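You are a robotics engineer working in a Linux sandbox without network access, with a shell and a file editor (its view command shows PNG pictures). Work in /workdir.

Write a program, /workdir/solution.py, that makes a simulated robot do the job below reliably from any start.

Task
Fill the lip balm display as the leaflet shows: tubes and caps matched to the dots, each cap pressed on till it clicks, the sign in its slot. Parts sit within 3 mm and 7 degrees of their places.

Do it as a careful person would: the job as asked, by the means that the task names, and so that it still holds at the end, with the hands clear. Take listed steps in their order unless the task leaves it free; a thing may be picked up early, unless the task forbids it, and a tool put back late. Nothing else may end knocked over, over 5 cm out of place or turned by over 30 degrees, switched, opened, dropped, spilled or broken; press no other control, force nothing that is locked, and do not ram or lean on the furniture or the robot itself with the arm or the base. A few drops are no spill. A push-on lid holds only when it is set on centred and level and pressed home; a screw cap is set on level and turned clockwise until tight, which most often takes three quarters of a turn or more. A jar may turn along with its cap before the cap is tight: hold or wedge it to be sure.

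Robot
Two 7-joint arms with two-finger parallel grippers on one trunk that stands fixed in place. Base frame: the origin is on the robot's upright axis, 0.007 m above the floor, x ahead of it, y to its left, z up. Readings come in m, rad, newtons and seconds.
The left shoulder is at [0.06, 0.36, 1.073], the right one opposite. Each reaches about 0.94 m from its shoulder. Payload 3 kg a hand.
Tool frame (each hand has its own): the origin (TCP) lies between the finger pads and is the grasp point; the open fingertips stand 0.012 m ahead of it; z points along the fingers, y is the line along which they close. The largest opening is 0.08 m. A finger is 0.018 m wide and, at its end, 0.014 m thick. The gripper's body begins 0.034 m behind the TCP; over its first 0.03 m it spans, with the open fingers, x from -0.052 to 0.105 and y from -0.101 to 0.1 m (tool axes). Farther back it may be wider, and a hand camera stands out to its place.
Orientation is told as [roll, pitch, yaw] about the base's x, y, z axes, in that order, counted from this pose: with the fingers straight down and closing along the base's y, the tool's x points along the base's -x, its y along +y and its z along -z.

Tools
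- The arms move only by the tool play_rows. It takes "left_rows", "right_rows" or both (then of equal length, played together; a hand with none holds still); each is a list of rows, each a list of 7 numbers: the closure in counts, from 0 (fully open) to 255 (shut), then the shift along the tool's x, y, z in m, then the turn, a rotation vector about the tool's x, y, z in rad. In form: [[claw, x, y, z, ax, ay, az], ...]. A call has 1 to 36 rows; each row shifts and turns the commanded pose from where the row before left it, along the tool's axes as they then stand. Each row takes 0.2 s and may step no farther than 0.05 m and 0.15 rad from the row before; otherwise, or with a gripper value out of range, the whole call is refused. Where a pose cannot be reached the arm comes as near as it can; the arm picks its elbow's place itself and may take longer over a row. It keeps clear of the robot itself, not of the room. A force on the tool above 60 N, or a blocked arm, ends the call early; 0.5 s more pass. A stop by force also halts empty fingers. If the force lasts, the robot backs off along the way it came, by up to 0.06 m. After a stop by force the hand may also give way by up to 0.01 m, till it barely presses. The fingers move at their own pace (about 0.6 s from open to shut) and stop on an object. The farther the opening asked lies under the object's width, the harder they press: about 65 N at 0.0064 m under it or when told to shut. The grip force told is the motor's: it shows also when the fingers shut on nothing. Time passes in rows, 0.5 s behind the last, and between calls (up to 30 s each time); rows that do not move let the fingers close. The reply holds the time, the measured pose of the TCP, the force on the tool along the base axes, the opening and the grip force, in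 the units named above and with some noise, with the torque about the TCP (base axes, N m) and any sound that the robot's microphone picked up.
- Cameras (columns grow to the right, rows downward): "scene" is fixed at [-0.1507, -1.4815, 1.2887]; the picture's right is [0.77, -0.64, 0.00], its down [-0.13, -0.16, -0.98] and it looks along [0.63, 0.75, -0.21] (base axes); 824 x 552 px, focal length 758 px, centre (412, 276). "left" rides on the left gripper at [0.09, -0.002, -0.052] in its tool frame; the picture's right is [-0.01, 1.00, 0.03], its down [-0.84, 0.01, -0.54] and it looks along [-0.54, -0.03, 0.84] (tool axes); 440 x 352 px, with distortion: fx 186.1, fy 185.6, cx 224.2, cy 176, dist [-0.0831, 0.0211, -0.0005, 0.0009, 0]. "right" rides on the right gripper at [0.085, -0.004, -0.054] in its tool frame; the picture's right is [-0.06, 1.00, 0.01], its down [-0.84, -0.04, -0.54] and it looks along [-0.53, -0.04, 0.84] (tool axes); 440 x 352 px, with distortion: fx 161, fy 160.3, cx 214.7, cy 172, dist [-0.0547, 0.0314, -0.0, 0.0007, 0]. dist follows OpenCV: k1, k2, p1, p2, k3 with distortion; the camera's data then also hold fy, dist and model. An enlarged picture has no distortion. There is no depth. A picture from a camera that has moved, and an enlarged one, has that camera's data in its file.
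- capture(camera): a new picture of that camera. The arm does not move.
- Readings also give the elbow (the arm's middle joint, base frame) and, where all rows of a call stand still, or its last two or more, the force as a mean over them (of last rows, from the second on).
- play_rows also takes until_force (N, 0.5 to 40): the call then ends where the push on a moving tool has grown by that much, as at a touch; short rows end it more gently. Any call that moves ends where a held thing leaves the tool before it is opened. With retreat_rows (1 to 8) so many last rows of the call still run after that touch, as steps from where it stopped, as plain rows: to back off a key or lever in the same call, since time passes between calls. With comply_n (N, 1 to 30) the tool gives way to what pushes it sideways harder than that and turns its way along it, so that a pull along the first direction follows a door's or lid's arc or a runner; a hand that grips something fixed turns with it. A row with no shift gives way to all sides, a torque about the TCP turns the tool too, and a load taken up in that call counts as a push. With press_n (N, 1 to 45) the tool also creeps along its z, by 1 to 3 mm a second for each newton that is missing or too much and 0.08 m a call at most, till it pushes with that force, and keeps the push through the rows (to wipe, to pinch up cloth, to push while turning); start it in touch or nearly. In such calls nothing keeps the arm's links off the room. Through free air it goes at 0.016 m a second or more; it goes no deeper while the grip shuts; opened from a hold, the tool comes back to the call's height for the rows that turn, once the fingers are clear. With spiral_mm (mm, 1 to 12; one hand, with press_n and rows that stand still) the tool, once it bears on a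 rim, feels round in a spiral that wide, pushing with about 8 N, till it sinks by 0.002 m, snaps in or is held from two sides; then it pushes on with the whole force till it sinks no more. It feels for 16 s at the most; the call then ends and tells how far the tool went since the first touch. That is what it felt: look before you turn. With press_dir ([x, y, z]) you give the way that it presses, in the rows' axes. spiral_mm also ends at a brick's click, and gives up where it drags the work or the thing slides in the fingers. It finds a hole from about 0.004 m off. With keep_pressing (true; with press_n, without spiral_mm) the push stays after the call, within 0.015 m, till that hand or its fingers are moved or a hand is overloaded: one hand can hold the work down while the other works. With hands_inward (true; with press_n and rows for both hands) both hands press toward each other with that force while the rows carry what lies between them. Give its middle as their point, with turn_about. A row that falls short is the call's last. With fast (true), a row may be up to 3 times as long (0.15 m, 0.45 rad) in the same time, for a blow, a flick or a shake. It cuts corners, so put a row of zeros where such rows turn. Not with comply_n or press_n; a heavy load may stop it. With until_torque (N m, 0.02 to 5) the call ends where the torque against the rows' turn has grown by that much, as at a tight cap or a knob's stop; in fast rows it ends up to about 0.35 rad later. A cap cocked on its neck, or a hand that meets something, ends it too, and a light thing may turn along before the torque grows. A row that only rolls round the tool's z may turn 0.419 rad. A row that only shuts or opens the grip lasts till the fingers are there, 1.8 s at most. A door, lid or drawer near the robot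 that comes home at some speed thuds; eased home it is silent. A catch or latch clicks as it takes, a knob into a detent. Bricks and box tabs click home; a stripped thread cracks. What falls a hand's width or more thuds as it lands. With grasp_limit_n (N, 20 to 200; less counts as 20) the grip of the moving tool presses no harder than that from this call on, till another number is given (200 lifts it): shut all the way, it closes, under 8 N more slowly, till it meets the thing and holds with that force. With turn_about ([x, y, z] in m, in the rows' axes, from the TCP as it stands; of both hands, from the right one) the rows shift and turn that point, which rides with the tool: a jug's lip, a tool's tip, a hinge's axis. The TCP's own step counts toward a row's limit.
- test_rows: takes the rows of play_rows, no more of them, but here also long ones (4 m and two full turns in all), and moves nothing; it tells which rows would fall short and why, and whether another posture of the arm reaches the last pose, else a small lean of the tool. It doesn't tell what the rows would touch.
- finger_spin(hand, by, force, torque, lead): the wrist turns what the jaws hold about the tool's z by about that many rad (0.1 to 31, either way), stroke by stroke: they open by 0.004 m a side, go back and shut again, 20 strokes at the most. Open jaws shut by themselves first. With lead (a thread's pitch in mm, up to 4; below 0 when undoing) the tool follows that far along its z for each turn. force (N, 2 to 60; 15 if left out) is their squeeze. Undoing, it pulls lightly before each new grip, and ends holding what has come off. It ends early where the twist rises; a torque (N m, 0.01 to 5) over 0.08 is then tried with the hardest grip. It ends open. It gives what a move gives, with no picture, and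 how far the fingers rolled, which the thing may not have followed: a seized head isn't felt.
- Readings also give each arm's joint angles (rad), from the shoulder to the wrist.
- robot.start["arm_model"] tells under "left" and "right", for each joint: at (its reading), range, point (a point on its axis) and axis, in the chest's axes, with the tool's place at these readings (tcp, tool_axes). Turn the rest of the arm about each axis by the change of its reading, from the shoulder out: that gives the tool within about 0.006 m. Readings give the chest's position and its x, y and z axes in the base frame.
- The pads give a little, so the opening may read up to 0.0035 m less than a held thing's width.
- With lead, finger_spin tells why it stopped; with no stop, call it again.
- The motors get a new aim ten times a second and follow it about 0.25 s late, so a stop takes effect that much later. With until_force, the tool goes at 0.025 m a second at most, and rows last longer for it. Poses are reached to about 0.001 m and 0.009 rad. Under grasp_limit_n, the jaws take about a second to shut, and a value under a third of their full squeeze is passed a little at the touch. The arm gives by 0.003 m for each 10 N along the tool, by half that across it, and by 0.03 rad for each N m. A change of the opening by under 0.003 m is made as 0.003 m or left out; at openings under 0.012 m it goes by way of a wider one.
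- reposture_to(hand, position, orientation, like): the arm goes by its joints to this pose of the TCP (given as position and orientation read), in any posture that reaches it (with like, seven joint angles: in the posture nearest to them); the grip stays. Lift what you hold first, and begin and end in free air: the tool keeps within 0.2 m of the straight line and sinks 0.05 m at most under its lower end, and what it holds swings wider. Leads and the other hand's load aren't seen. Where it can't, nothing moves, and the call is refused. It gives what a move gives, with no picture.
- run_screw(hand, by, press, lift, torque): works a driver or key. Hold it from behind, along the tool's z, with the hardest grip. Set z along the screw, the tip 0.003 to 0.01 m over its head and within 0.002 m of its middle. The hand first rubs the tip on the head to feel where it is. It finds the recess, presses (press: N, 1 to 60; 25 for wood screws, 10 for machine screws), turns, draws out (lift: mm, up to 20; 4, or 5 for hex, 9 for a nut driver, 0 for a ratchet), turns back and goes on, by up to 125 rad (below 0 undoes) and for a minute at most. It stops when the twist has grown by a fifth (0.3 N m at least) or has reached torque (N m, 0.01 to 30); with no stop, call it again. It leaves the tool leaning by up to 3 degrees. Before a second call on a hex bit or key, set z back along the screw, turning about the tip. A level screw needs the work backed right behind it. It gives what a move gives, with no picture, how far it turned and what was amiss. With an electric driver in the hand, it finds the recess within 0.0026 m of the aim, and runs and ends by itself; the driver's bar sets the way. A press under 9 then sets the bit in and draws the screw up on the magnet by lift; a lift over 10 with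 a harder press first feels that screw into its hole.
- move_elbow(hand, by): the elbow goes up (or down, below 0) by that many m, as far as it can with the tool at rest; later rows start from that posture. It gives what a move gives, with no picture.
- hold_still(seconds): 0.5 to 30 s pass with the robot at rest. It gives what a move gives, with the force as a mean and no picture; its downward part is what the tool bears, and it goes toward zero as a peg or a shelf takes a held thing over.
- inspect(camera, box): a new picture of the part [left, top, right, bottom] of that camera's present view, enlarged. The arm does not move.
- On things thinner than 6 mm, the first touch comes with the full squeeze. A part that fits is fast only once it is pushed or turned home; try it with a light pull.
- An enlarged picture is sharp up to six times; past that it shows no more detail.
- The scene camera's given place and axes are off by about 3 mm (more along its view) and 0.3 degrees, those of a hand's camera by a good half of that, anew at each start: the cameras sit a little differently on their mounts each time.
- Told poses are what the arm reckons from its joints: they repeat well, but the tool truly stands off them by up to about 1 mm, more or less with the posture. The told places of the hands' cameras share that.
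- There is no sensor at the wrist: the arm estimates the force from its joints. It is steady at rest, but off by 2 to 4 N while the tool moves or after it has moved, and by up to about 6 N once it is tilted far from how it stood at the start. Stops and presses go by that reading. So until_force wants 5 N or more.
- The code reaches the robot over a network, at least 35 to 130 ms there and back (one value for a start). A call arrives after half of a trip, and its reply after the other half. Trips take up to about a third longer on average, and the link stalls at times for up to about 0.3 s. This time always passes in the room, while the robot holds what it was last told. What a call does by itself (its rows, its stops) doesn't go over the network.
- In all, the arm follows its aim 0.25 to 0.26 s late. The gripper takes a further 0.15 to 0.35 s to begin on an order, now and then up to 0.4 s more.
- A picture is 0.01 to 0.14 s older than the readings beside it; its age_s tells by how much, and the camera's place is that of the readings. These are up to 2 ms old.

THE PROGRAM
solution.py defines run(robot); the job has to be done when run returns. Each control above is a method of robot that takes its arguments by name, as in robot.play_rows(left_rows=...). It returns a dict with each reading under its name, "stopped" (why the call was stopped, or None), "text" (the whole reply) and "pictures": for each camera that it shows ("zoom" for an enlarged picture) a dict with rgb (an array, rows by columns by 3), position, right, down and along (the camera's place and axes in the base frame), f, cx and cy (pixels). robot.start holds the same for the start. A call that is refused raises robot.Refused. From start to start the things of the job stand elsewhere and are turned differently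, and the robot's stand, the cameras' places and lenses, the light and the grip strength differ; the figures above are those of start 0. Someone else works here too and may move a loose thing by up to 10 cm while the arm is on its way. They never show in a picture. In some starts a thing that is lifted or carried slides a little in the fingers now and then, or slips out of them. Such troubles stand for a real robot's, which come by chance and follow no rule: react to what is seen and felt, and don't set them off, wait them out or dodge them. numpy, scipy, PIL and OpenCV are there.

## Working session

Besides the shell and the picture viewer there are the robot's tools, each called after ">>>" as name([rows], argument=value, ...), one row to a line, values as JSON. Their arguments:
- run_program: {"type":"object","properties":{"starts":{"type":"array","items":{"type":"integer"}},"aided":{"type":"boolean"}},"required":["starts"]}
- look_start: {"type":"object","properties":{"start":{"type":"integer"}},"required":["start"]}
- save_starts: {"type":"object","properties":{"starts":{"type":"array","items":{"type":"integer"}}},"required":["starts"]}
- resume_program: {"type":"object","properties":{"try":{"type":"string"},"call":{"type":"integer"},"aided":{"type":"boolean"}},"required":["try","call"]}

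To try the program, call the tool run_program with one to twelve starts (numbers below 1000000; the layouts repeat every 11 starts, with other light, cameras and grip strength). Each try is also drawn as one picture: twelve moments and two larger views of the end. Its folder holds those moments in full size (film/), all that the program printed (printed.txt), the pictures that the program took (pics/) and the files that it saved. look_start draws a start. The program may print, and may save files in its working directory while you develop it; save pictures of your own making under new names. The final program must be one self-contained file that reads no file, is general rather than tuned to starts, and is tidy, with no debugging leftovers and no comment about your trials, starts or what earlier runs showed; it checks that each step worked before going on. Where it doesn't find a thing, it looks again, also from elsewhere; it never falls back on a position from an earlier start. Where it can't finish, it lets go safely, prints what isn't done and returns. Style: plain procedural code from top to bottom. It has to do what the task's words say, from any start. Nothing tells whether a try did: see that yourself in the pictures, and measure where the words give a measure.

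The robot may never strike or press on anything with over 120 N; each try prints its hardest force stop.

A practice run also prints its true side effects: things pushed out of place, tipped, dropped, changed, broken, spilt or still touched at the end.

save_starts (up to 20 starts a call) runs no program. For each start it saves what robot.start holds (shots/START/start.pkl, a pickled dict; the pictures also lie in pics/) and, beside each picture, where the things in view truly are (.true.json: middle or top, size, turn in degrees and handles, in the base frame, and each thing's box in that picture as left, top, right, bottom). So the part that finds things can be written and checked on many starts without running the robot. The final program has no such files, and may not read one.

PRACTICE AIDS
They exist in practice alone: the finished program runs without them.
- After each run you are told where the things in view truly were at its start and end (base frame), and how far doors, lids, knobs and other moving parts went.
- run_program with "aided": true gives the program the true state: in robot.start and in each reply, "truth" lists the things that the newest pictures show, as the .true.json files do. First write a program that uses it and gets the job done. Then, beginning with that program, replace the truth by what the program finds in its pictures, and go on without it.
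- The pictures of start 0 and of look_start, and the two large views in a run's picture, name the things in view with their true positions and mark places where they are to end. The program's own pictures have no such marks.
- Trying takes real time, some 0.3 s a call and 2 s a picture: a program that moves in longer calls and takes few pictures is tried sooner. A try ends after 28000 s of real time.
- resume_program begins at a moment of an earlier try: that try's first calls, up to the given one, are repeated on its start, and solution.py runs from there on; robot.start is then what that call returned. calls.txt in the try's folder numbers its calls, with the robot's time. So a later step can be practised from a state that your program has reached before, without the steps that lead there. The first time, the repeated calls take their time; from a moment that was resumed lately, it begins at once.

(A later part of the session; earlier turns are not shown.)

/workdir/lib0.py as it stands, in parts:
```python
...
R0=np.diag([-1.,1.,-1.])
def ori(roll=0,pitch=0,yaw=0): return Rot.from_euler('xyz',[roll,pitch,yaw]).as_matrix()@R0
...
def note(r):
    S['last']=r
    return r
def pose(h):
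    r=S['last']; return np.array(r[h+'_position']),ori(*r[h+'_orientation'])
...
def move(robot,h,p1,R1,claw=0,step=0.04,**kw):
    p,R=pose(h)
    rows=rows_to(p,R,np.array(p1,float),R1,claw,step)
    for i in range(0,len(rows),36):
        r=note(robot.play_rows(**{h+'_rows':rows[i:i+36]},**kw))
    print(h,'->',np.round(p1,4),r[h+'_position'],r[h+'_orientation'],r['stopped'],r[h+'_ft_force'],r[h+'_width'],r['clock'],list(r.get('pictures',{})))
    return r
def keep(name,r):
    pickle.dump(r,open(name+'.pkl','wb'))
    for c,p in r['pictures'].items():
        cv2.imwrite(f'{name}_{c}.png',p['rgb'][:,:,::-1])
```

>>> run_program(starts=[1], aided=true)

```text
start 1: the program ran to its end; ended at 12 s after 14 calls; force stops 0; side effects: none; picture: runs/002_start1/film.png
truly, at the start (base frame, m): lip balm display stand middle [0.787, -0.039, 0.786], turned -98.0 degrees; open lip balm tube middle [0.794, 0.172, 0.789], turned 98.0 degrees; open lip balm tube middle [0.839, 0.158, 0.789], turned -33.0 degrees; open lip balm tube middle [0.757, 0.129, 0.789], turned 79.0 degrees; open lip balm tube middle [0.818, 0.133, 0.789], turned 124.0 degrees; open lip balm tube middle [0.829, 0.277, 0.789], turned -45.0 degrees; open lip balm tube middle [0.846, 0.187, 0.789], turned 54.0 degrees; open lip balm tube middle [0.782, 0.236, 0.789], turned -155.0 degrees; header sign middle [0.872, -0.28, 0.8], turned 86.0 degrees; lip balm cap middle [0.733, -0.292, 0.768], turned -12.0 degrees; lip balm cap middle [0.793, -0.263, 0.768], turned 147.0 degrees; lip balm cap middle [0.815, -0.284, 0.768], turned -39.0 degrees; lip balm cap middle [0.801, -0.331, 0.768], turned -44.0 degrees; lip balm cap middle [0.812, -0.215, 0.768], turned 47.0 degrees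; lip balm cap middle [0.741, -0.205, 0.768], turned -52.0 degrees; lip balm cap middle [0.751, -0.338, 0.768], turned 105.0 degrees
truly, at the end (base frame, m): lip balm display stand middle [0.787, -0.039, 0.786], turned -98.0 degrees; open lip balm tube middle [0.794, 0.172, 0.789], turned 98.0 degrees; open lip balm tube middle [0.839, 0.158, 0.789], turned -33.0 degrees; open lip balm tube middle [0.757, 0.129, 0.789], turned 79.0 degrees; open lip balm tube middle [0.818, 0.133, 0.789], turned 124.0 degrees; open lip balm tube middle [0.829, 0.277, 0.789], turned -45.0 degrees; open lip balm tube middle [0.846, 0.187, 0.789], turned 54.0 degrees; open lip balm tube middle [0.782, 0.236, 0.789], turned -155.0 degrees; header sign middle [0.872, -0.28, 0.8], turned 86.0 degrees; lip balm cap middle [0.733, -0.292, 0.768], turned -12.0 degrees; lip balm cap middle [0.793, -0.263, 0.768], turned 147.0 degrees; lip balm cap middle [0.815, -0.284, 0.768], turned -39.0 degrees; lip balm cap middle [0.801, -0.331, 0.768], turned -44.0 degrees; lip balm cap middle [0.812, -0.215, 0.768], turned 47.0 degrees; lip balm cap middle [0.741, -0.205, 0.768], turned -52.0 degrees; lip balm cap middle [0.751, -0.338, 0.768], turned 105.0 degrees
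5.02 times; it has an f, cx and cy of its own
{'position': array([-0.0788, -0.0045,  1.525 ]), 'right': array([-0.0532, -0.9986,  0.    ]), 'down': array([-0.6356,  0.0339, -0.7713]), 'along': array([ 0.7702, -0.041 , -0.6365]), 'f': 1826.1, 'cx': 472.2, 'cy': 632.3, 'age_s': 0.02} (552, 824, 3)
right -> [ 0.55 -0.35  1.05] [0.55, -0.3501, 1.0503] [0.002, 0.0, 0.0] None [-0.8, 0.3, 0.7] 0.0799 1.5 []
clock: 1.5
left_position: [0.6009, 0.1679, 1.0394]
left_orientation: [0.0, -0.002, 0.0]
left_ft_force: [0.6, -0.6, 1.4]
left_ft_torque: [0.0, 0.04, -0.03]
left_width: 0.0799
left_gripper_force: 0.1
left_joint angles: [0.213, 0.108, 0.133, 2.018, -0.017, 1.016, 0.354]
left_elbow: [0.1709, 0.3249, 1.3781]
right_position: [0.55, -0.3501, 1.0503]
right_orientation: [0.002, 0.0, 0.0]
right_ft_force: [-0.8, 0.3, 0.7]
right_ft_torque: [-0.02, -0.02, 0.31]
right_width: 0.0799
right_gripper_force: 0.0
right_joint angles: [0.014, -0.147, 0.005, 2.293, 0.003, 0.993, 0.017]
right_elbow: [0.096, -0.3589, 1.3979]
right joints allow a turn about the tool's z of: [2.094, -3.665]
chest position: [0.0, 0.0003, 1.073]
chest axes: [[1.0, 0.0, 0.0002], [0.0, 1.0, -0.0002], [-0.0002, 0.0002, 1.0]]
head pan, tilt: [-0.052, 0.689]
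left -> [0.75 0.   1.  ] [0.75, 0.0012, 1.0007] [0.0, -0.597, 0.001] None [0.7, -0.5, 0.6] 0.0799 4.0 []
taken
{'position': array([0.6447, 0.0057, 0.9904]), 'right': array([ 0.0479,  0.9982, -0.0376]), 'down': array([0.4074, 0.0149, 0.9131]), 'along': array([ 0.9119, -0.0591, -0.406 ]), 'f': 315.4, 'cx': 224.0, 'cy': 214.9, 'age_s': 0.034} (351, 440, 3)
left -> [ 0.78 -0.04  0.9 ] [0.7758, -0.034, 0.9092] [0.0, -0.061, 0.0] None [-0.5, 0.6, -2.0] 0.0799 6.2 []
left -> [0.78 0.2  0.9 ] [0.7802, 0.1981, 0.898] [0.0, -0.007, 0.005] None [1.2, 0.2, 3.0] 0.0799 9.2 []
right -> [ 0.78 -0.28  0.92] [0.7797, -0.2804, 0.9203] [0.0, 0.0, -0.002] None [0.1, -0.4, 0.0] 0.0799 12.3 []
```

```bash
cd /workdir; ls -R runs/002_start1; cat runs/002_start1/calls.txt; head -c 1500 runs/002_start1/printed.txt
```

```text
runs/002_start1:
a.pkl
a_left.png
a_z.pkl
a_z_zoom.png
b.pkl
b_left.png
b_z.pkl
b_z_zoom.png
c.pkl
c_left.png
c_z.pkl
c_z_zoom.png
calls.txt
d.pkl
d_right.png
d_z.pkl
d_z_zoom.png
film
film.png
leaf_scene.pkl
leaf_scene_zoom.png
pics
printed.txt
solution.py

runs/002_start1/film:
00_0s.png
01_0s.png
02_6s.png
03_6s.png
04_6s.png
05_6s.png
06_12s.png
07_12s.png
08_12s.png
09_12s.png
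10_12s.png
11_12s.png

runs/002_start1/pics:
000_left.json
000_left.png
000_right.json
000_right.png
000_scene.json
000_scene.png
001_zoom.json
001_zoom.png
004_left.json
004_left.png
005_zoom.json
005_zoom.png
008_left.json
008_left.png
009_zoom.json
009_zoom.png
011_left.json
011_left.png
012_zoom.json
012_zoom.png
015_right.json
015_right.png
016_zoom.json
016_zoom.png
1 0.1 s inspect
2 1.5 s play_rows
3 4.0 s play_rows
4 4.1 s capture
5 4.2 s inspect
6 6.2 s play_rows
7 6.3 s capture
8 6.4 s inspect
9 9.2 s play_rows
10 9.3 s capture
11 9.4 s inspect
12 12.3 s play_rows
13 12.3 s capture
14 12.4 s inspect
5.02 times; it has an f, cx and cy of its own
{'position': array([-0.0788, -0.0045,  1.525 ]), 'right': array([-0.0532, -0.9986,  0.    ]), 'down': array([-0.6356,  0.0339, -0.7713]), 'along': array([ 0.7702, -0.041 , -0.6365]), 'f': 1826.1, 'cx': 472.2, 'cy': 632.3, 'age_s': 0.02} (552, 824, 3)
right -> [ 0.55 -0.35  1.05] [0.55, -0.3501, 1.0503] [0.002, 0.0, 0.0] None [-0.8, 0.3, 0.7] 0.0799 1.5 []
clock: 1.5
left_position: [0.6009, 0.1679, 1.0394]
left_orientation: [0.0, -0.002, 0.0]
left_ft_force: [0.6, -0.6, 1.4]
left_ft_torque: [0.0, 0.04, -0.03]
left_width: 0.0799
left_gripper_force: 0.1
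left_joint angles: [0.213, 0.108, 0.133, 2.018, -0.017, 1.016, 0.354]
left_elbow: [0.1709, 0.3249, 1.3781]
right_position: [0.55, -0.3501, 1.0503]
right_orientation: [0.002, 0.0, 0.0]
right_ft_force: [-0.8, 0.3, 0.7]
right_ft_torque: [-0.02, -0.02, 0.31]
right_width: 0.0799
right_gripper_force: 0.0
right_joint angles: [0.014, -0.147, 0.005, 2.293, 0.003, 0.993, 0.017]
right_elbow: [0.096, -0.3589, 1.3979]
right joints allow a turn about the tool's z of: [2.094, -3.665]
chest position: [0.0, 0.0003, 1.073]
chest axes: [[1.0, 0.0, 0.0002], [0.0, 1.0, -0.0002], [-0.0002, 0.0002, 1.0]]
head pan, tilt: [-0.052, 0.689]
left -> [0.75 0.   1.  ] [0.75, 0.0012, 1.0007] [0.0, -0.597, 0.001] None [0.7, -0.5, 0.6] 0.0799 4.0 []
taken
{'position': array([0.6447, 0.0057, 0.9904]), 'right': array([ 0.0479,  0.9982, -0.0376]), 'down': array([0.4074, 0.0149, 0.9131]), 'along': array([ 0.9119, -0.0591, 
```

View /workdir/runs/002_start1/film.png

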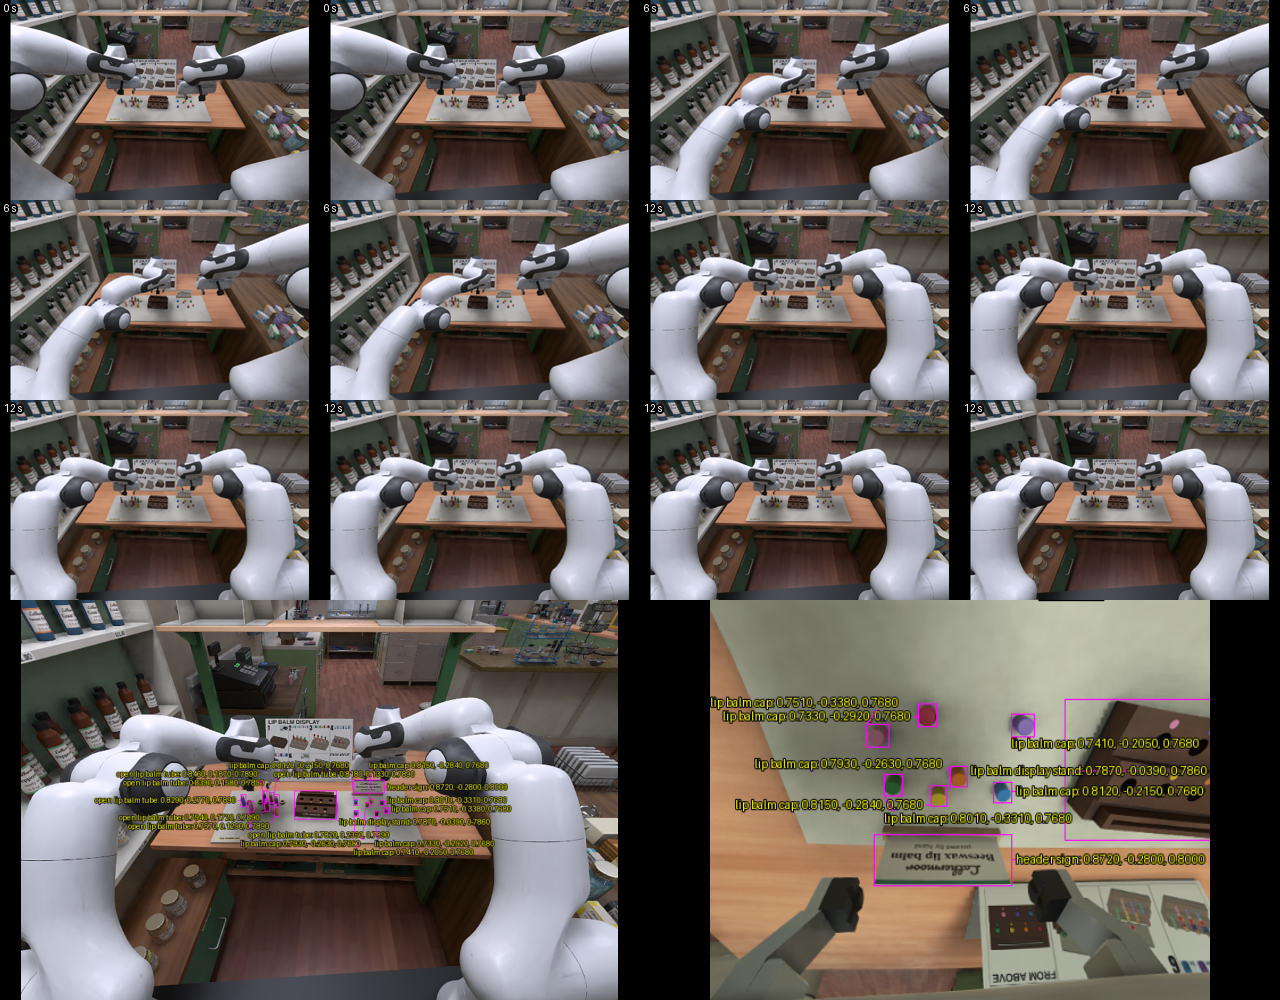

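```bash
cd /workdir; python3 - <<'E'
import cv2,numpy as np
d='runs/002_start1/'
ims=[cv2.resize(cv2.imread(d+n)[::-1,::-1],(880,704),interpolation=cv2.INTER_CUBIC) for n in ['a_left.png','a_z_zoom.png']]
cv2.imwrite('v/a.png',np.hstack(ims))
ims=[cv2.resize(cv2.imread(d+n)[::-1,::-1],(660,528),interpolation=cv2.INTER_CUBIC) for n in ['b_left.png','c_left.png','d_right.png','b_z_zoom.png','c_z_zoom.png','d_z_zoom.png']]
cv2.imwrite('v/b.png',np.vstack([np.hstack(ims[:3]),np.hstack(ims[3:])]))
E
```

```text
(no output)
```

View /workdir/runs/002_start1/leaf_scene_zoom.png

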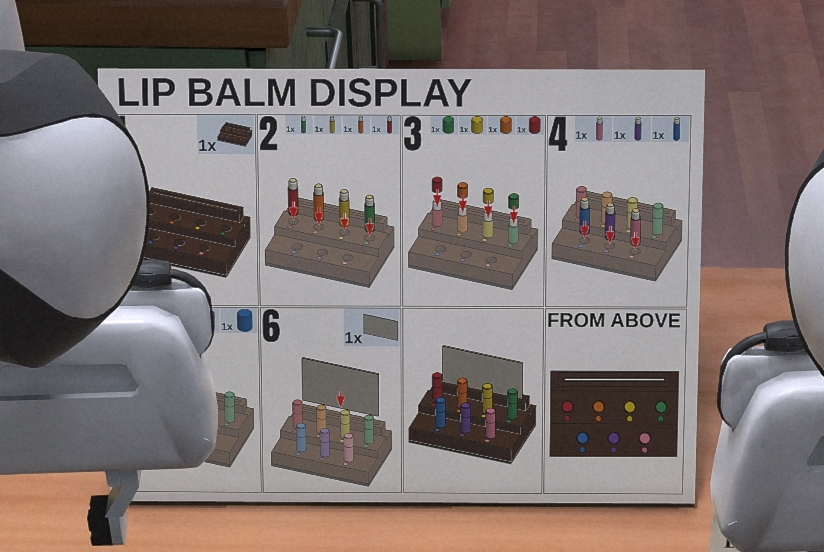

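View /workdir/v/a.png

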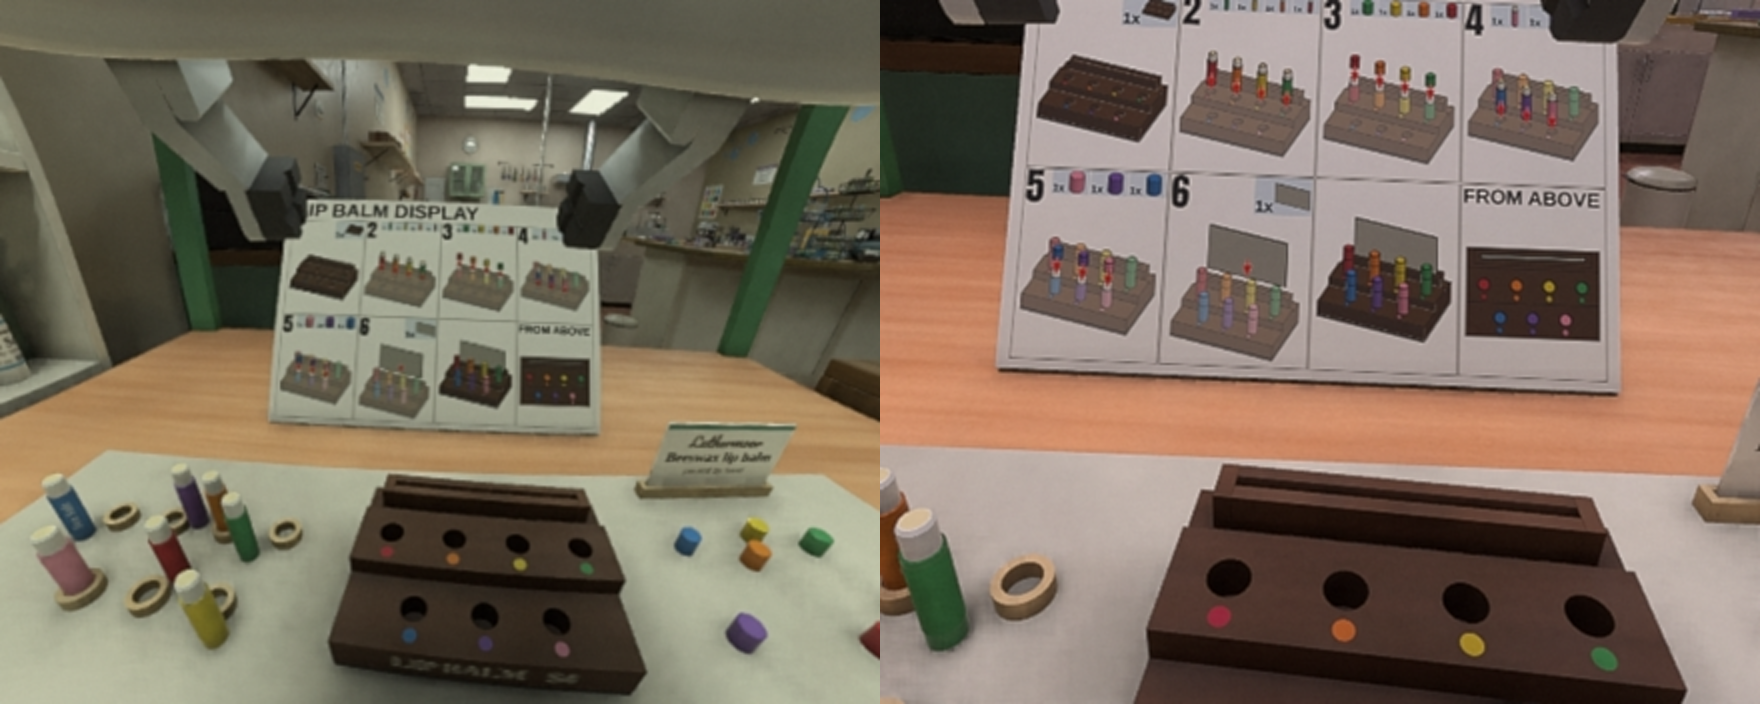

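View /workdir/v/b.png

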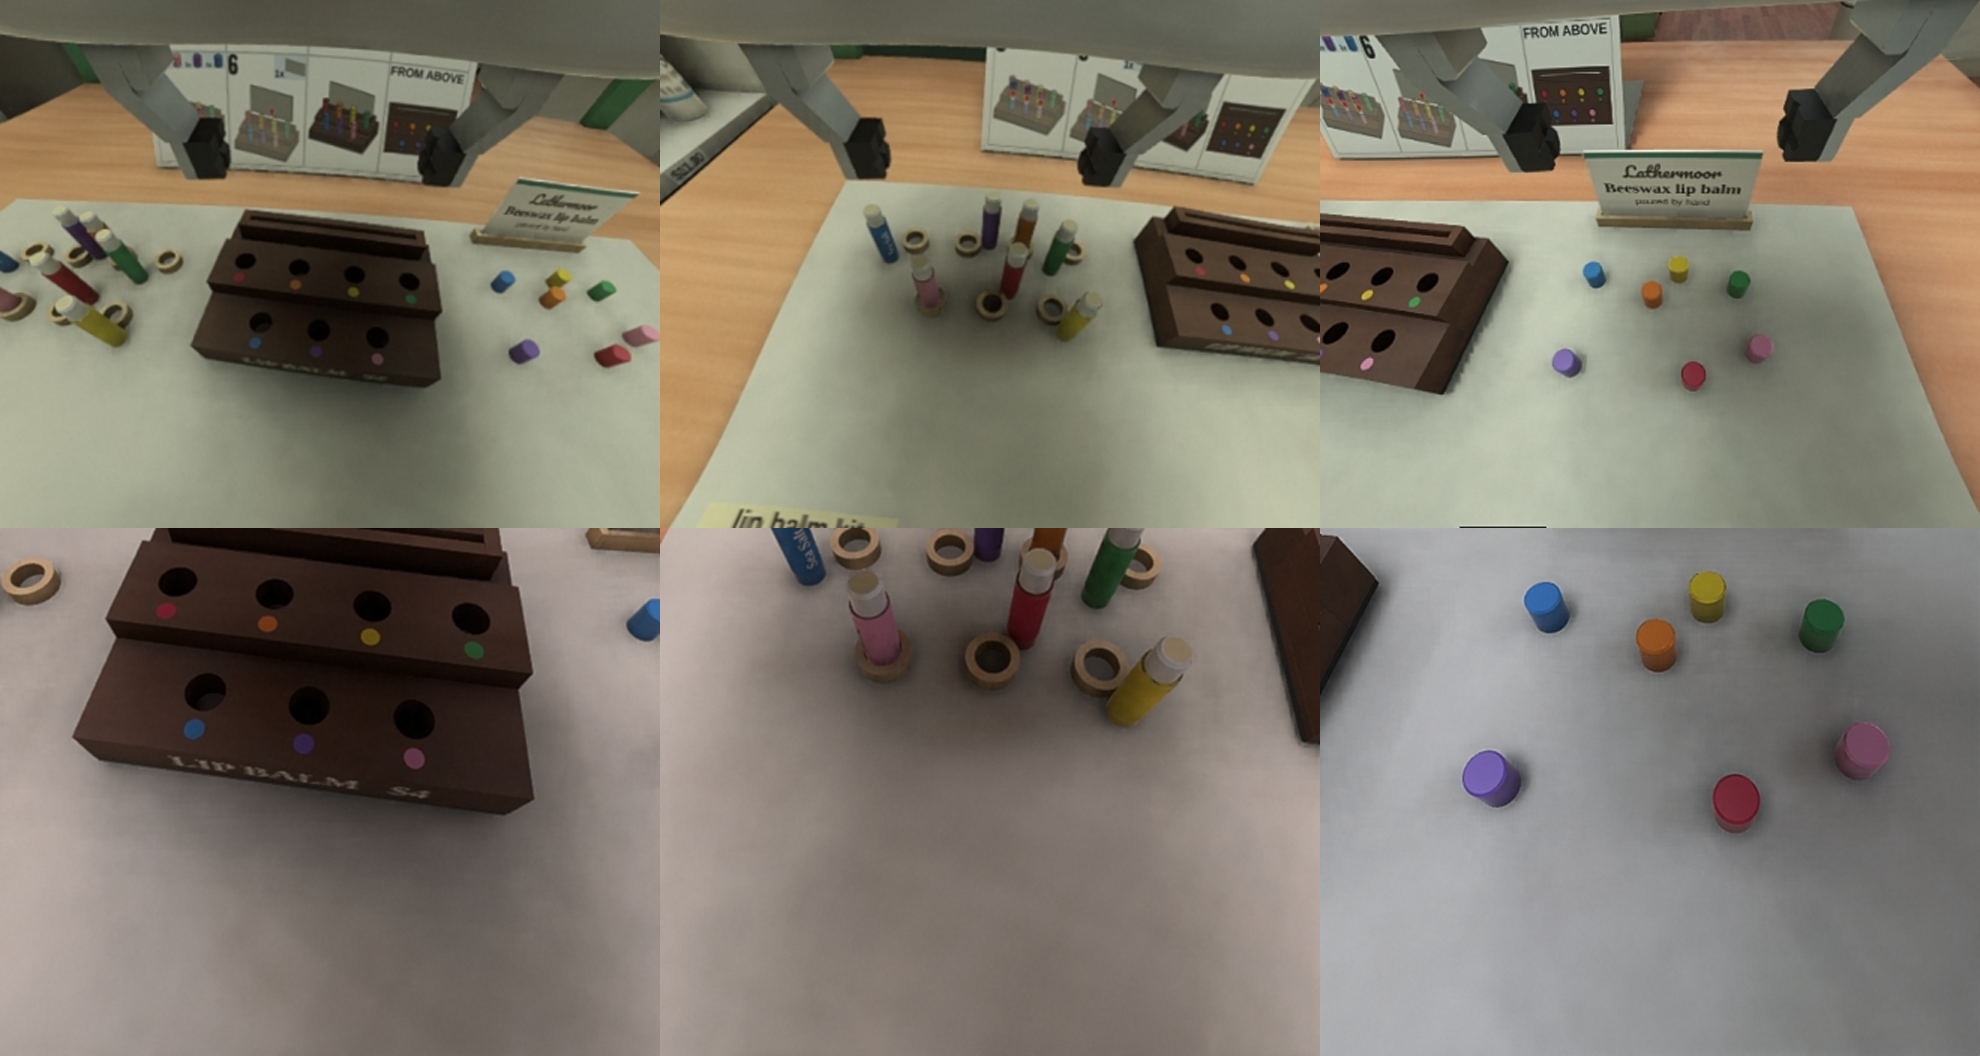

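```bash
cd /workdir; cat > reach.py <<'E'
import json,pickle,numpy as np
SH={'L':np.array([0.06,0.36,1.073]),'R':np.array([0.06,-0.36,1.073])}
def stretch(h,P,z):
    d=P-0.207*z-SH[h]; par=d@z; perp=np.linalg.norm(d-par*z)
    return np.hypot(perp-0.088,par)
def mintilt(h,P,lim=0.71):
    az=np.arctan2(*(P-SH[h])[1::-1])
    for t in range(0,60):
        z=np.array([np.sin(np.radians(t))*np.cos(az),np.sin(np.radians(t))*np.sin(az),-np.cos(np.radians(t))])
        if stretch(h,P,z)<lim: return t
    return 99
def signlean(h,P,nyaw,lim=0.712,maxlat=40):
    n=np.array([np.cos(nyaw),np.sin(nyaw),0]); u=np.array([-n[1],n[0],0])
    for t in range(0,45):
        for lat in sorted(range(-maxlat,maxlat+1,5),key=abs):
          for off in (0,-0.045,0.045):
            dn=n*np.sin(np.radians(t))+np.array([0,0,-1])*np.cos(np.radians(t))
            z=dn*np.cos(np.radians(lat))+u*np.sin(np.radians(lat))
            if stretch(h,P+u*off,z)<lim: return t,lat,off
    return 99
if __name__=='__main__':
  for s in range(11):
    T={}
    for c in ['scene','left','right']:
        for t in json.load(open(f'shots/{s}/pics/000_{c}.true.json'))['things']:
            T[(t['name'],tuple(t['centre']))]=t
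    g=lambda n:[t for k,t in T.items() if n in k[0]]
    st=g('stand')[0]; z0=st['foot_top_z'][0]; a=np.radians(st['yaw']+90); n=np.array([np.cos(a),np.sin(a),0]);u=np.array([-n[1],n[0],0]);c=np.array(st['centre']);c[2]=z0
    H=[c+n*0.005+u*y+[0,0,0.07] for y in (0.06,0.02,-0.02,-0.06)]+[c-n*0.033+u*y+[0,0,0.055] for y in (0.04,0,-0.04)]
    print(s,'holes L',[mintilt('L',p) for p in H],'R',[mintilt('R',p) for p in H])
    tb=np.array([t['centre'] for t in g('tube')]);cp=np.array([t['centre'] for t in g('cap')])
    md=lambda A:np.round(sorted(np.sort(np.linalg.norm(A[:,None]-A[None],axis=2),1)[:,1])[:3],3)
    print('   tubes L',[mintilt('L',p+[0,0,0.018]) for p in tb],md(tb),' caps R',[mintilt('R',p) for p in cp],'L',[mintilt('L',p) for p in cp],md(cp))
    sg=g('sign')[0];P=np.array(sg['centre'])+[0,0,0.033]
    print('   sign R',signlean('R',P,np.radians(sg['yaw']-90)),'L',signlean('L',P,np.radians(sg['yaw']-90)),' slot R',signlean('R',c+n*0.043+[0,0,0.115],a),'L',signlean('L',c+n*0.043+[0,0,0.115],a), 'stand yaw',st['yaw']+90,'sign yaw',sg['yaw']-90)
E
python3 reach.py
python3 - <<'E'
import cv2,json,numpy as np
ims=[]
for s in range(20):
    im=cv2.imread(f'/workdir/shots/{s}/pics/000_left.png')
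    T=[t for t in json.load(open(f'/workdir/shots/{s}/pics/000_left.true.json'))['things'] if 'stand' in t['name']]
    if not T: continue
    b=T[0]['box'];cx,cy=(b[0]+b[2])//2,(b[1]+b[3])//2
    c=cv2.getRectSubPix(im,(110,80),(cx,cy))[::-1,::-1]
    c=cv2.resize(c,(330,240),interpolation=cv2.INTER_CUBIC);c=np.clip(255*(c/255.)**0.7,0,255).astype(np.uint8);cv2.putText(c,str(s),(5,20),0,0.7,(0,0,255),2);ims.append(c)
ims+= [ims[0]*0]*(20-len(ims))
cv2.imwrite('/workdir/v/a.png',np.vstack([np.hstack(ims[i:i+5]) for i in range(0,20,5)]))
E
```

```text
0 holes L [4, 5, 6, 8, 0, 0, 0] R [10, 1, 0, 0, 0, 0, 0]
   tubes L [0, 0, 0, 0, 4, 0, 0] [0.034 0.034 0.041]  caps R [0, 0, 0, 0, 0, 0, 0] L [99, 99, 35, 99, 99, 99, 99] [0.038 0.038 0.04 ]
   sign R (0, 0, 0) L 99  slot R (0, 0, -0.045) L (14, 0, 0.045) stand yaw -22.0 sign yaw -5.0
1 holes L [6, 9, 14, 20, 0, 1, 6] R [11, 4, 0, 0, 0, 0, 0]
   tubes L [0, 3, 0, 0, 0, 3, 0] [0.03  0.03  0.033]  caps R [0, 0, 0, 0, 0, 0, 0] L [99, 99, 99, 99, 99, 99, 99] [0.03  0.03  0.049]
   sign R (2, 15, -0.045) L 99  slot R (0, 10, -0.045) L (12, -30, 0.045) stand yaw -8.0 sign yaw -4.0
2 holes L [4, 11, 18, 29, 0, 5, 12] R [3, 0, 0, 0, 0, 0, 0]
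   tubes L [0, 0, 0, 0, 2, 9, 10] [0.04  0.04  0.046]  caps R [0, 0, 0, 0, 0, 0, 0] L [99, 99, 99, 99, 99, 99, 99] [0.045 0.045 0.046]
   sign R (2, 10, -0.045) L 99  slot R (0, 10, -0.045) L (0, -40, 0.045) stand yaw 4.0 sign yaw -5.0
3 holes L [0, 0, 0, 0, 0, 0, 0] R [99, 36, 21, 10, 33, 18, 7]
   tubes L [0, 0, 0, 0, 0, 0, 0] [0.028 0.028 0.048]  caps R [0, 13, 6, 15, 0, 3, 0] L [11, 99, 99, 28, 31, 99, 4] [0.031 0.031 0.036]
   sign R (15, 0, -0.045) L (28, -40, 0.045)  slot R (0, 35, -0.045) L (0, 0, 0) stand yaw -14.0 sign yaw 15.0
4 holes L [6, 12, 20, 30, 0, 6, 13] R [7, 2, 0, 0, 0, 0, 0]
   tubes L [0, 0, 5, 0, 5, 1, 0] [0.03 0.03 0.04]  caps R [0, 0, 0, 0, 0, 0, 0] L [99, 99, 99, 99, 99, 99, 99] [0.042 0.042 0.052]
   sign R (0, 0, 0) L 99  slot R (0, 20, -0.045) L (4, -40, 0.045) stand yaw 2.0 sign yaw -6.0
5 holes L [6, 6, 7, 9, 0, 0, 0] R [39, 23, 12, 4, 19, 9, 0]
   tubes L [0, 0, 0, 0, 0, 0, 0] [0.048 0.048 0.052]  caps R [0, 1, 0, 0, 0, 0, 0] L [99, 99, 99, 24, 35, 99, 99] [0.035 0.035 0.047]
   sign R (3, 5, -0.045) L 99  slot R (0, 25, -0.045) L (16, 0, 0.045) stand yaw -18.0 sign yaw 0.0
6 holes L [0, 0, 0, 0, 0, 0, 0] R [99, 31, 18, 9, 27, 14, 5]
   tubes L [0, 0, 0, 0, 0, 0, 0] [0.031 0.031 0.04 ]  caps R [10, 0, 0, 7, 0, 0, 0] L [99, 99, 25, 20, 7, 99, 99] [0.035 0.035 0.036]
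   sign R (17, 10, -0.045) L 99  slot R (0, 35, -0.045) L (3, 0, 0.045) stand yaw -13.0 sign yaw 3.0
7 holes L [0, 1, 8, 17, 0, 0, 4] R [9, 5, 3, 1, 0, 0, 0]
   tubes L [0, 0, 0, 0, 0, 0, 0] [0.029 0.029 0.043]  caps R [0, 0, 0, 0, 0, 0, 0] L [99, 99, 26, 99, 99, 99, 99] [0.029 0.029 0.04 ]
   sign R (7, 5, -0.045) L 99  slot R (9, 15, -0.045) L (0, -10, 0.045) stand yaw 13.0 sign yaw -2.0
8 holes L [0, 0, 6, 15, 0, 0, 3] R [32, 28, 25, 23, 15, 12, 10]
   tubes L [0, 0, 0, 0, 0, 0, 0] [0.032 0.032 0.035]  caps R [0, 3, 0, 0, 0, 0, 0] L [99, 99, 99, 99, 36, 99, 23] [0.034 0.034 0.038]
   sign R (20, 5, -0.045) L 99  slot R (39, 0, -0.045) L (0, -5, 0.045) stand yaw 21.0 sign yaw 3.0
9 holes L [8, 10, 13, 17, 0, 1, 4] R [9, 1, 0, 0, 0, 0, 0]
   tubes L [2, 0, 0, 0, 0, 0, 4] [0.034 0.034 0.037]  caps R [0, 0, 0, 0, 0, 0, 0] L [99, 99, 99, 99, 99, 99, 32] [0.039 0.039 0.047]
   sign R (0, 0, 0) L 99  slot R (0, 0, -0.045) L (18, -15, 0.045) stand yaw -17.0 sign yaw -10.0
10 holes L [0, 0, 3, 9, 0, 0, 0] R [17, 9, 3, 0, 3, 0, 0]
   tubes L [0, 0, 0, 0, 0, 0, 0] [0.035 0.035 0.035]  caps R [0, 0, 0, 0, 0, 0, 0] L [99, 99, 99, 23, 99, 99, 99] [0.03  0.03  0.043]
   sign R (14, 0, -0.045) L 99  slot R (0, 20, -0.045) L (0, -20, 0.045) stand yaw -3.0 sign yaw 1.0
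```

View /workdir/v/a.png

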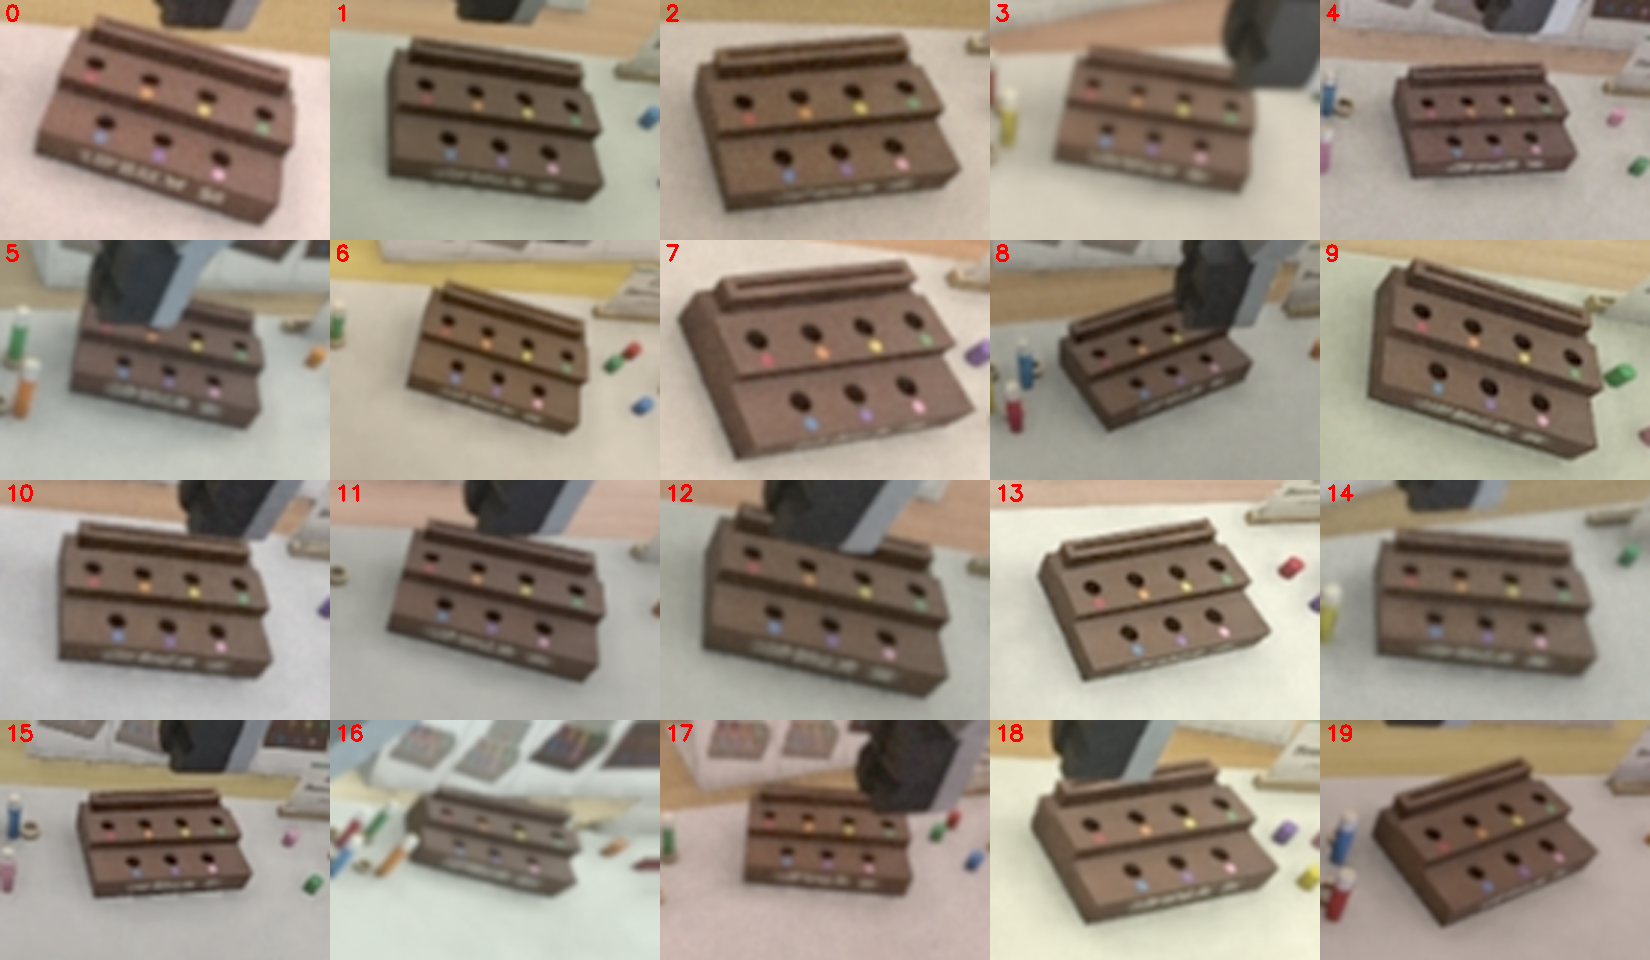

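```bash
cd /workdir; cat >> lib0.py <<'E'
MOUNT={}
def init(robot):
    note(robot.start)
    for h in ('left','right'):
        c=robot.start['pictures'][h]; p,R=pose(h)
        MOUNT[h]=dict(t=R.T@(c['position']-p),R=R.T@np.array([c['right'],c['down'],c['along']]).T,K=np.array([[c['f'],0,c['cx']],[0,c.get('fy',c['f']),c['cy']],[0,0,1]]),d=np.array(c.get('dist',[0]*5),float))
def zoom(robot,h,P,half,name):
    p,R=pose(h); m=MOUNT[h]; X=(R@m['R']).T@(np.array(P)-p-R@m['t'])
    uv=cv2.projectPoints(X[None],np.zeros(3),np.zeros(3),m['K'],m['d'])[0].ravel()
    w=max(37,half/X[2]*m['K'][0,0]); w=min(w,219); hh=w*0.8
    u=np.clip(uv[0],w,440-w); v=np.clip(uv[1],hh,352-hh)
    r=robot.inspect(camera=h,box=[int(u-w),int(v-hh),int(u+w),int(v+hh)]); keep(name,r); return r
def tor(az,tilt,spin=0):
    return Rot.from_euler('z',az).as_matrix()@Rot.from_euler('y',-tilt).as_matrix()@Rot.from_euler('z',spin).as_matrix()@R0
def thing(r,n): return [t for t in r['truth'] if n in t['name']]
E
cat lib0.py > solution.py; cat >> solution.py <<'E'
def run(robot):
    init(robot)
    print(str(robot.start['truth'])[:300])
    st=np.array([0.787,-0.039,0.786]); z0=0.758
    move(robot,'left',[0.6,0.35,1.05],ori())
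    move(robot,'right',[0.78,-0.06,0.93],tor(0.3,0.1),claw=0)
    zoom(robot,'right',st,0.11,'s1')
    move(robot,'right',[0.74,-0.04,0.93],tor(0.2,0.3,-np.pi/2))
    zoom(robot,'right',st,0.11,'s2')
    move(robot,'right',[0.80,-0.04,0.90],tor(0.3,0.45,-np.pi*0.99))
    zoom(robot,'right',st,0.11,'s3')
    zoom(robot,'right',st+[0.04,0.05,0.03],0.03,'s4')
    move(robot,'right',[0.83,-0.30,0.90],tor(0.1,0.45,-np.pi*0.99))
    zoom(robot,'right',[0.872,-0.28,0.77],0.09,'g1')
    zoom(robot,'right',[0.868,-0.345,0.77],0.02,'g2')
    move(robot,'right',[0.80,-0.35,0.90],tor(0.1,0.2,-np.pi/2))
    zoom(robot,'right',[0.868,-0.345,0.78],0.05,'g3')
    move(robot,'right',[0.72,-0.30,0.90],tor(0,0))
    move(robot,'right',[0.70,-0.20,0.80],tor(0,0.2))
    zoom(robot,'right',[0.741,-0.205,0.768],0.015,'c1')
    r=robot.capture(camera='right');keep('c2',r)
    move(robot,'right',[0.70,-0.20,0.95],tor(0,0))
    move(robot,'left',[0.72,0.14,0.95],tor(0,0))
    move(robot,'left',[0.70,0.14,0.85],tor(0,0.25))
    zoom(robot,'left',[0.757,0.129,0.79],0.045,'t1')
    zoom(robot,'left',[0.757,0.129,0.81],0.015,'t2')
    move(robot,'left',[0.6,0.3,1.0],tor(0,0))
    move(robot,'right',[0.62,-0.08,1.02],tor(0,0),claw=190)
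    # side view of the right hand
    move(robot,'left',[0.62,0.22,1.05],tor(-np.pi/2,0.95))
    zoom(robot,'left',[0.60,-0.08,1.07],0.13,'h1')
    move(robot,'right',[0.62,-0.08,1.02],tor(0,0,-np.pi/2),claw=190)
    zoom(robot,'left',[0.62,-0.08,1.07],0.13,'h2')
    zoom(robot,'left',[0.62,-0.08,1.035],0.04,'h3')
    move(robot,'left',[0.6,0.35,1.05],tor(0,0))
    move(robot,'right',[0.70,-0.04,0.85],tor(0,0),claw=255)
    move(robot,'right',[0.71,-0.04,0.782],tor(0,0),claw=255)
    r=move(robot,'right',[0.735,-0.04,0.782],tor(0,0),claw=255,step=0.002,until_force=12); print(r['text'][:600])
    move(robot,'right',[0.70,-0.04,0.79],tor(0,0),claw=255)
    move(robot,'right',[0.74,-0.37,0.90],tor(0,0),claw=255)
    move(robot,'right',[0.835,-0.345,0.90],tor(0,0.3),claw=255)
    move(robot,'right',[0.835,-0.345,0.775],tor(0,0.3),claw=255)
    r=move(robot,'right',[0.855,-0.345,0.775],tor(0,0.3),claw=255,step=0.002,until_force=8); print(r['text'][:200])
    zoom(robot,'right',[0.868,-0.345,0.77],0.04,'g4')
    move(robot,'right',[0.83,-0.345,0.78],tor(0,0.3),claw=255)
    move(robot,'right',[0.83,-0.345,0.9],tor(0,0.3),claw=255)
E
cat > sheet.py <<'E'
import sys,cv2,numpy as np,glob,os
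# sheet.py out cols scale files...
out,cols,sc=sys.argv[1],int(sys.argv[2]),float(sys.argv[3]);ims=[]
for f in sys.argv[4:]:
    im=cv2.imread(f)
    if im.shape[1]==440: im=im[::-1,::-1]
    im=cv2.resize(im,(int(440*sc),int(352*sc)),interpolation=cv2.INTER_CUBIC if sc>1 else cv2.INTER_AREA)
    im=np.clip(255*(im/255.)**0.8,0,255).astype(np.uint8)
    cv2.putText(im,os.path.basename(f)[:-4],(4,16),0,0.5,(0,0,255),1);ims.append(im)
while len(ims)%cols: ims.append(ims[0]*0)
cv2.imwrite(out,np.vstack([np.hstack(ims[i:i+cols]) for i in range(0,len(ims),cols)]))
E
```

```text
(no output)
```

>>> run_program(starts=[1], aided=true)

```text
start 1: the program ran to its end; ended at 60 s after 41 calls; force stops 0; side effects: none; picture: runs/003_start1/film.png
truly, at the start (base frame, m): lip balm display stand middle [0.787, -0.039, 0.786], turned -98.0 degrees; open lip balm tube middle [0.794, 0.172, 0.789], turned 98.0 degrees; open lip balm tube middle [0.839, 0.158, 0.789], turned -33.0 degrees; open lip balm tube middle [0.757, 0.129, 0.789], turned 79.0 degrees; open lip balm tube middle [0.818, 0.133, 0.789], turned 124.0 degrees; open lip balm tube middle [0.829, 0.277, 0.789], turned -45.0 degrees; open lip balm tube middle [0.846, 0.187, 0.789], turned 54.0 degrees; open lip balm tube middle [0.782, 0.236, 0.789], turned -155.0 degrees; header sign middle [0.872, -0.28, 0.8], turned 86.0 degrees; lip balm cap middle [0.733, -0.292, 0.768], turned -12.0 degrees; lip balm cap middle [0.793, -0.263, 0.768], turned 147.0 degrees; lip balm cap middle [0.815, -0.284, 0.768], turned -39.0 degrees; lip balm cap middle [0.801, -0.331, 0.768], turned -44.0 degrees; lip balm cap middle [0.812, -0.215, 0.768], turned 47.0 degrees; lip balm cap middle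 [0.741, -0.205, 0.768], turned -52.0 degrees; lip balm cap middle [0.751, -0.338, 0.768], turned 105.0 degrees
truly, at the end (base frame, m): lip balm display stand middle [0.79, -0.038, 0.786], turned -98.0 degrees; open lip balm tube middle [0.794, 0.172, 0.789], turned 98.0 degrees; open lip balm tube middle [0.839, 0.158, 0.789], turned -33.0 degrees; open lip balm tube middle [0.757, 0.129, 0.789], turned 79.0 degrees; open lip balm tube middle [0.818, 0.133, 0.789], turned 124.0 degrees; open lip balm tube middle [0.829, 0.277, 0.789], turned -45.0 degrees; open lip balm tube middle [0.846, 0.187, 0.789], turned 54.0 degrees; open lip balm tube middle [0.782, 0.236, 0.789], turned -155.0 degrees; header sign middle [0.869, -0.281, 0.8], turned 86.0 degrees; lip balm cap middle [0.733, -0.292, 0.768], turned -12.0 degrees; lip balm cap middle [0.793, -0.263, 0.768], turned 147.0 degrees; lip balm cap middle [0.815, -0.284, 0.768], turned -39.0 degrees; lip balm cap middle [0.801, -0.331, 0.768], turned -44.0 degrees; lip balm cap middle [0.812, -0.215, 0.768], turned 47.0 degrees; lip balm cap middle [0.741, -0.205, 0.768], turned -52.0 degrees; lip balm cap middle [0.751, -0.338, 0.768], turned 105.0 degrees
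[2.2, 0.7, 0.9] 0.0799 34.5 []
right -> [ 0.62 -0.08  1.02] [0.6202, -0.0794, 1.0204] [0.002, -0.004, -1.575] None [-0.2, 0.0, 0.5] 0.02 38.0 []
left -> [0.6  0.35 1.05] [0.5994, 0.3502, 1.0503] [0.003, 0.004, 0.003] None [1.1, -2.0, 0.3] 0.0799 41.9 []
right -> [ 0.7  -0.04  0.85] [0.6996, -0.0402, 0.8496] [-0.003, 0.003, 0.0] None [0.6, -1.2, 2.0] 0.0 45.4 []
right -> [ 0.71  -0.04   0.782] [0.71, -0.0398, 0.7822] [0.005, 0.001, -0.002] None [0.8, 0.1, 1.6] 0.0 46.4 []
right -> [ 0.735 -0.04   0.782] [0.7207, -0.0398, 0.7822] [0.005, 0.0, -0.003] stopped in row 9 (right hand): the force on the tool changed by as much as was asked; the commanded pose now lies on the row's line, as far along as the tool got [0.3, -0.2, 0.4] 0.0 48.7 []
clock: 48.7
left_position: [0.5994, 0.3501, 1.0503]
left_orientation: [0.003, 0.002, 0.002]
left_ft_force: [0.4, -0.8, 0.5]
left_ft_torque: [0.14, 0.1, -0.02]
left_width: 0.0799
left_gripper_force: 0.0
left_joint angles: [-0.03, 0.0, 0.049, 2.126, -0.003, 1.019, 0.023]
left_elbow: [0.1421, 0.3579, 1.3891]
right_position: [0.7207, -0.0398, 0.7822]
right_orientation: [0.005, 0.0, -0.003]
right_ft_force: [0.3, -0.2, 0.4]
right_ft_torque: [0.01, -0.15, 0.09]
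right_width: 0.0
right_gripper_force: 22.2
right_joint angles: [1.168, 1.461, -1.234, 1.267, 1.365, 1.286, -0.049]
right_elbow: [0.256, -0.09
right -> [ 0.7  -0.04  0.79] [0.6993, -0.0405, 0.7896] [-0.002, 0.0, -0.004] None [0.4, 0.0, 0.9] 0.0 49.5 []
right -> [ 0.74 -0.37  0.9 ] [0.7427, -0.3677, 0.8999] [-0.004, 0.0, 0.007] None [0.0, -0.1, 0.0] 0.0 52.6 []
right -> [ 0.835 -0.345  0.9  ] [0.8349, -0.346, 0.9011] [0.0, -0.292, 0.002] None [1.0, 0.0, -0.7] 0.0 53.8 []
right -> [ 0.835 -0.345  0.775] [0.8381, -0.3442, 0.7828] [0.002, -0.321, -0.005] None [-0.6, 1.1, 12.6] 0.0 55.2 []
right -> [ 0.855 -0.345  0.775] [0.8499, -0.3448, 0.7825] [0.005, -0.337, -0.005] stopped in row 8 (right hand): the force on the tool changed by as much as was asked; the commanded pose now lies on the row's line, as far along as the tool got [-2.2, 0.8, 4.9] 0.0 57.4 []
clock: 57.4
left_position: [0.5992, 0.3501, 1.0504]
left_orientation: [0.003, 0.002, 0.002]
left_ft_force: [1.1, -1.1, 1.2]
left_ft_torque: [0.22, 0.16, -0.04]
left_width: 0.0799
left_gripper_force: 0
right -> [ 0.83  -0.345  0.78 ] [0.8314, -0.3454, 0.7834] [-0.002, -0.304, -0.002] None [0.1, 0.9, 8.5] 0.0 58.3 []
right -> [ 0.83  -0.345  0.9  ] [0.8306, -0.3458, 0.8946] [0.0, -0.284, 0.006] None [0.8, -0.5, -1.2] 0.0 59.5 []
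```

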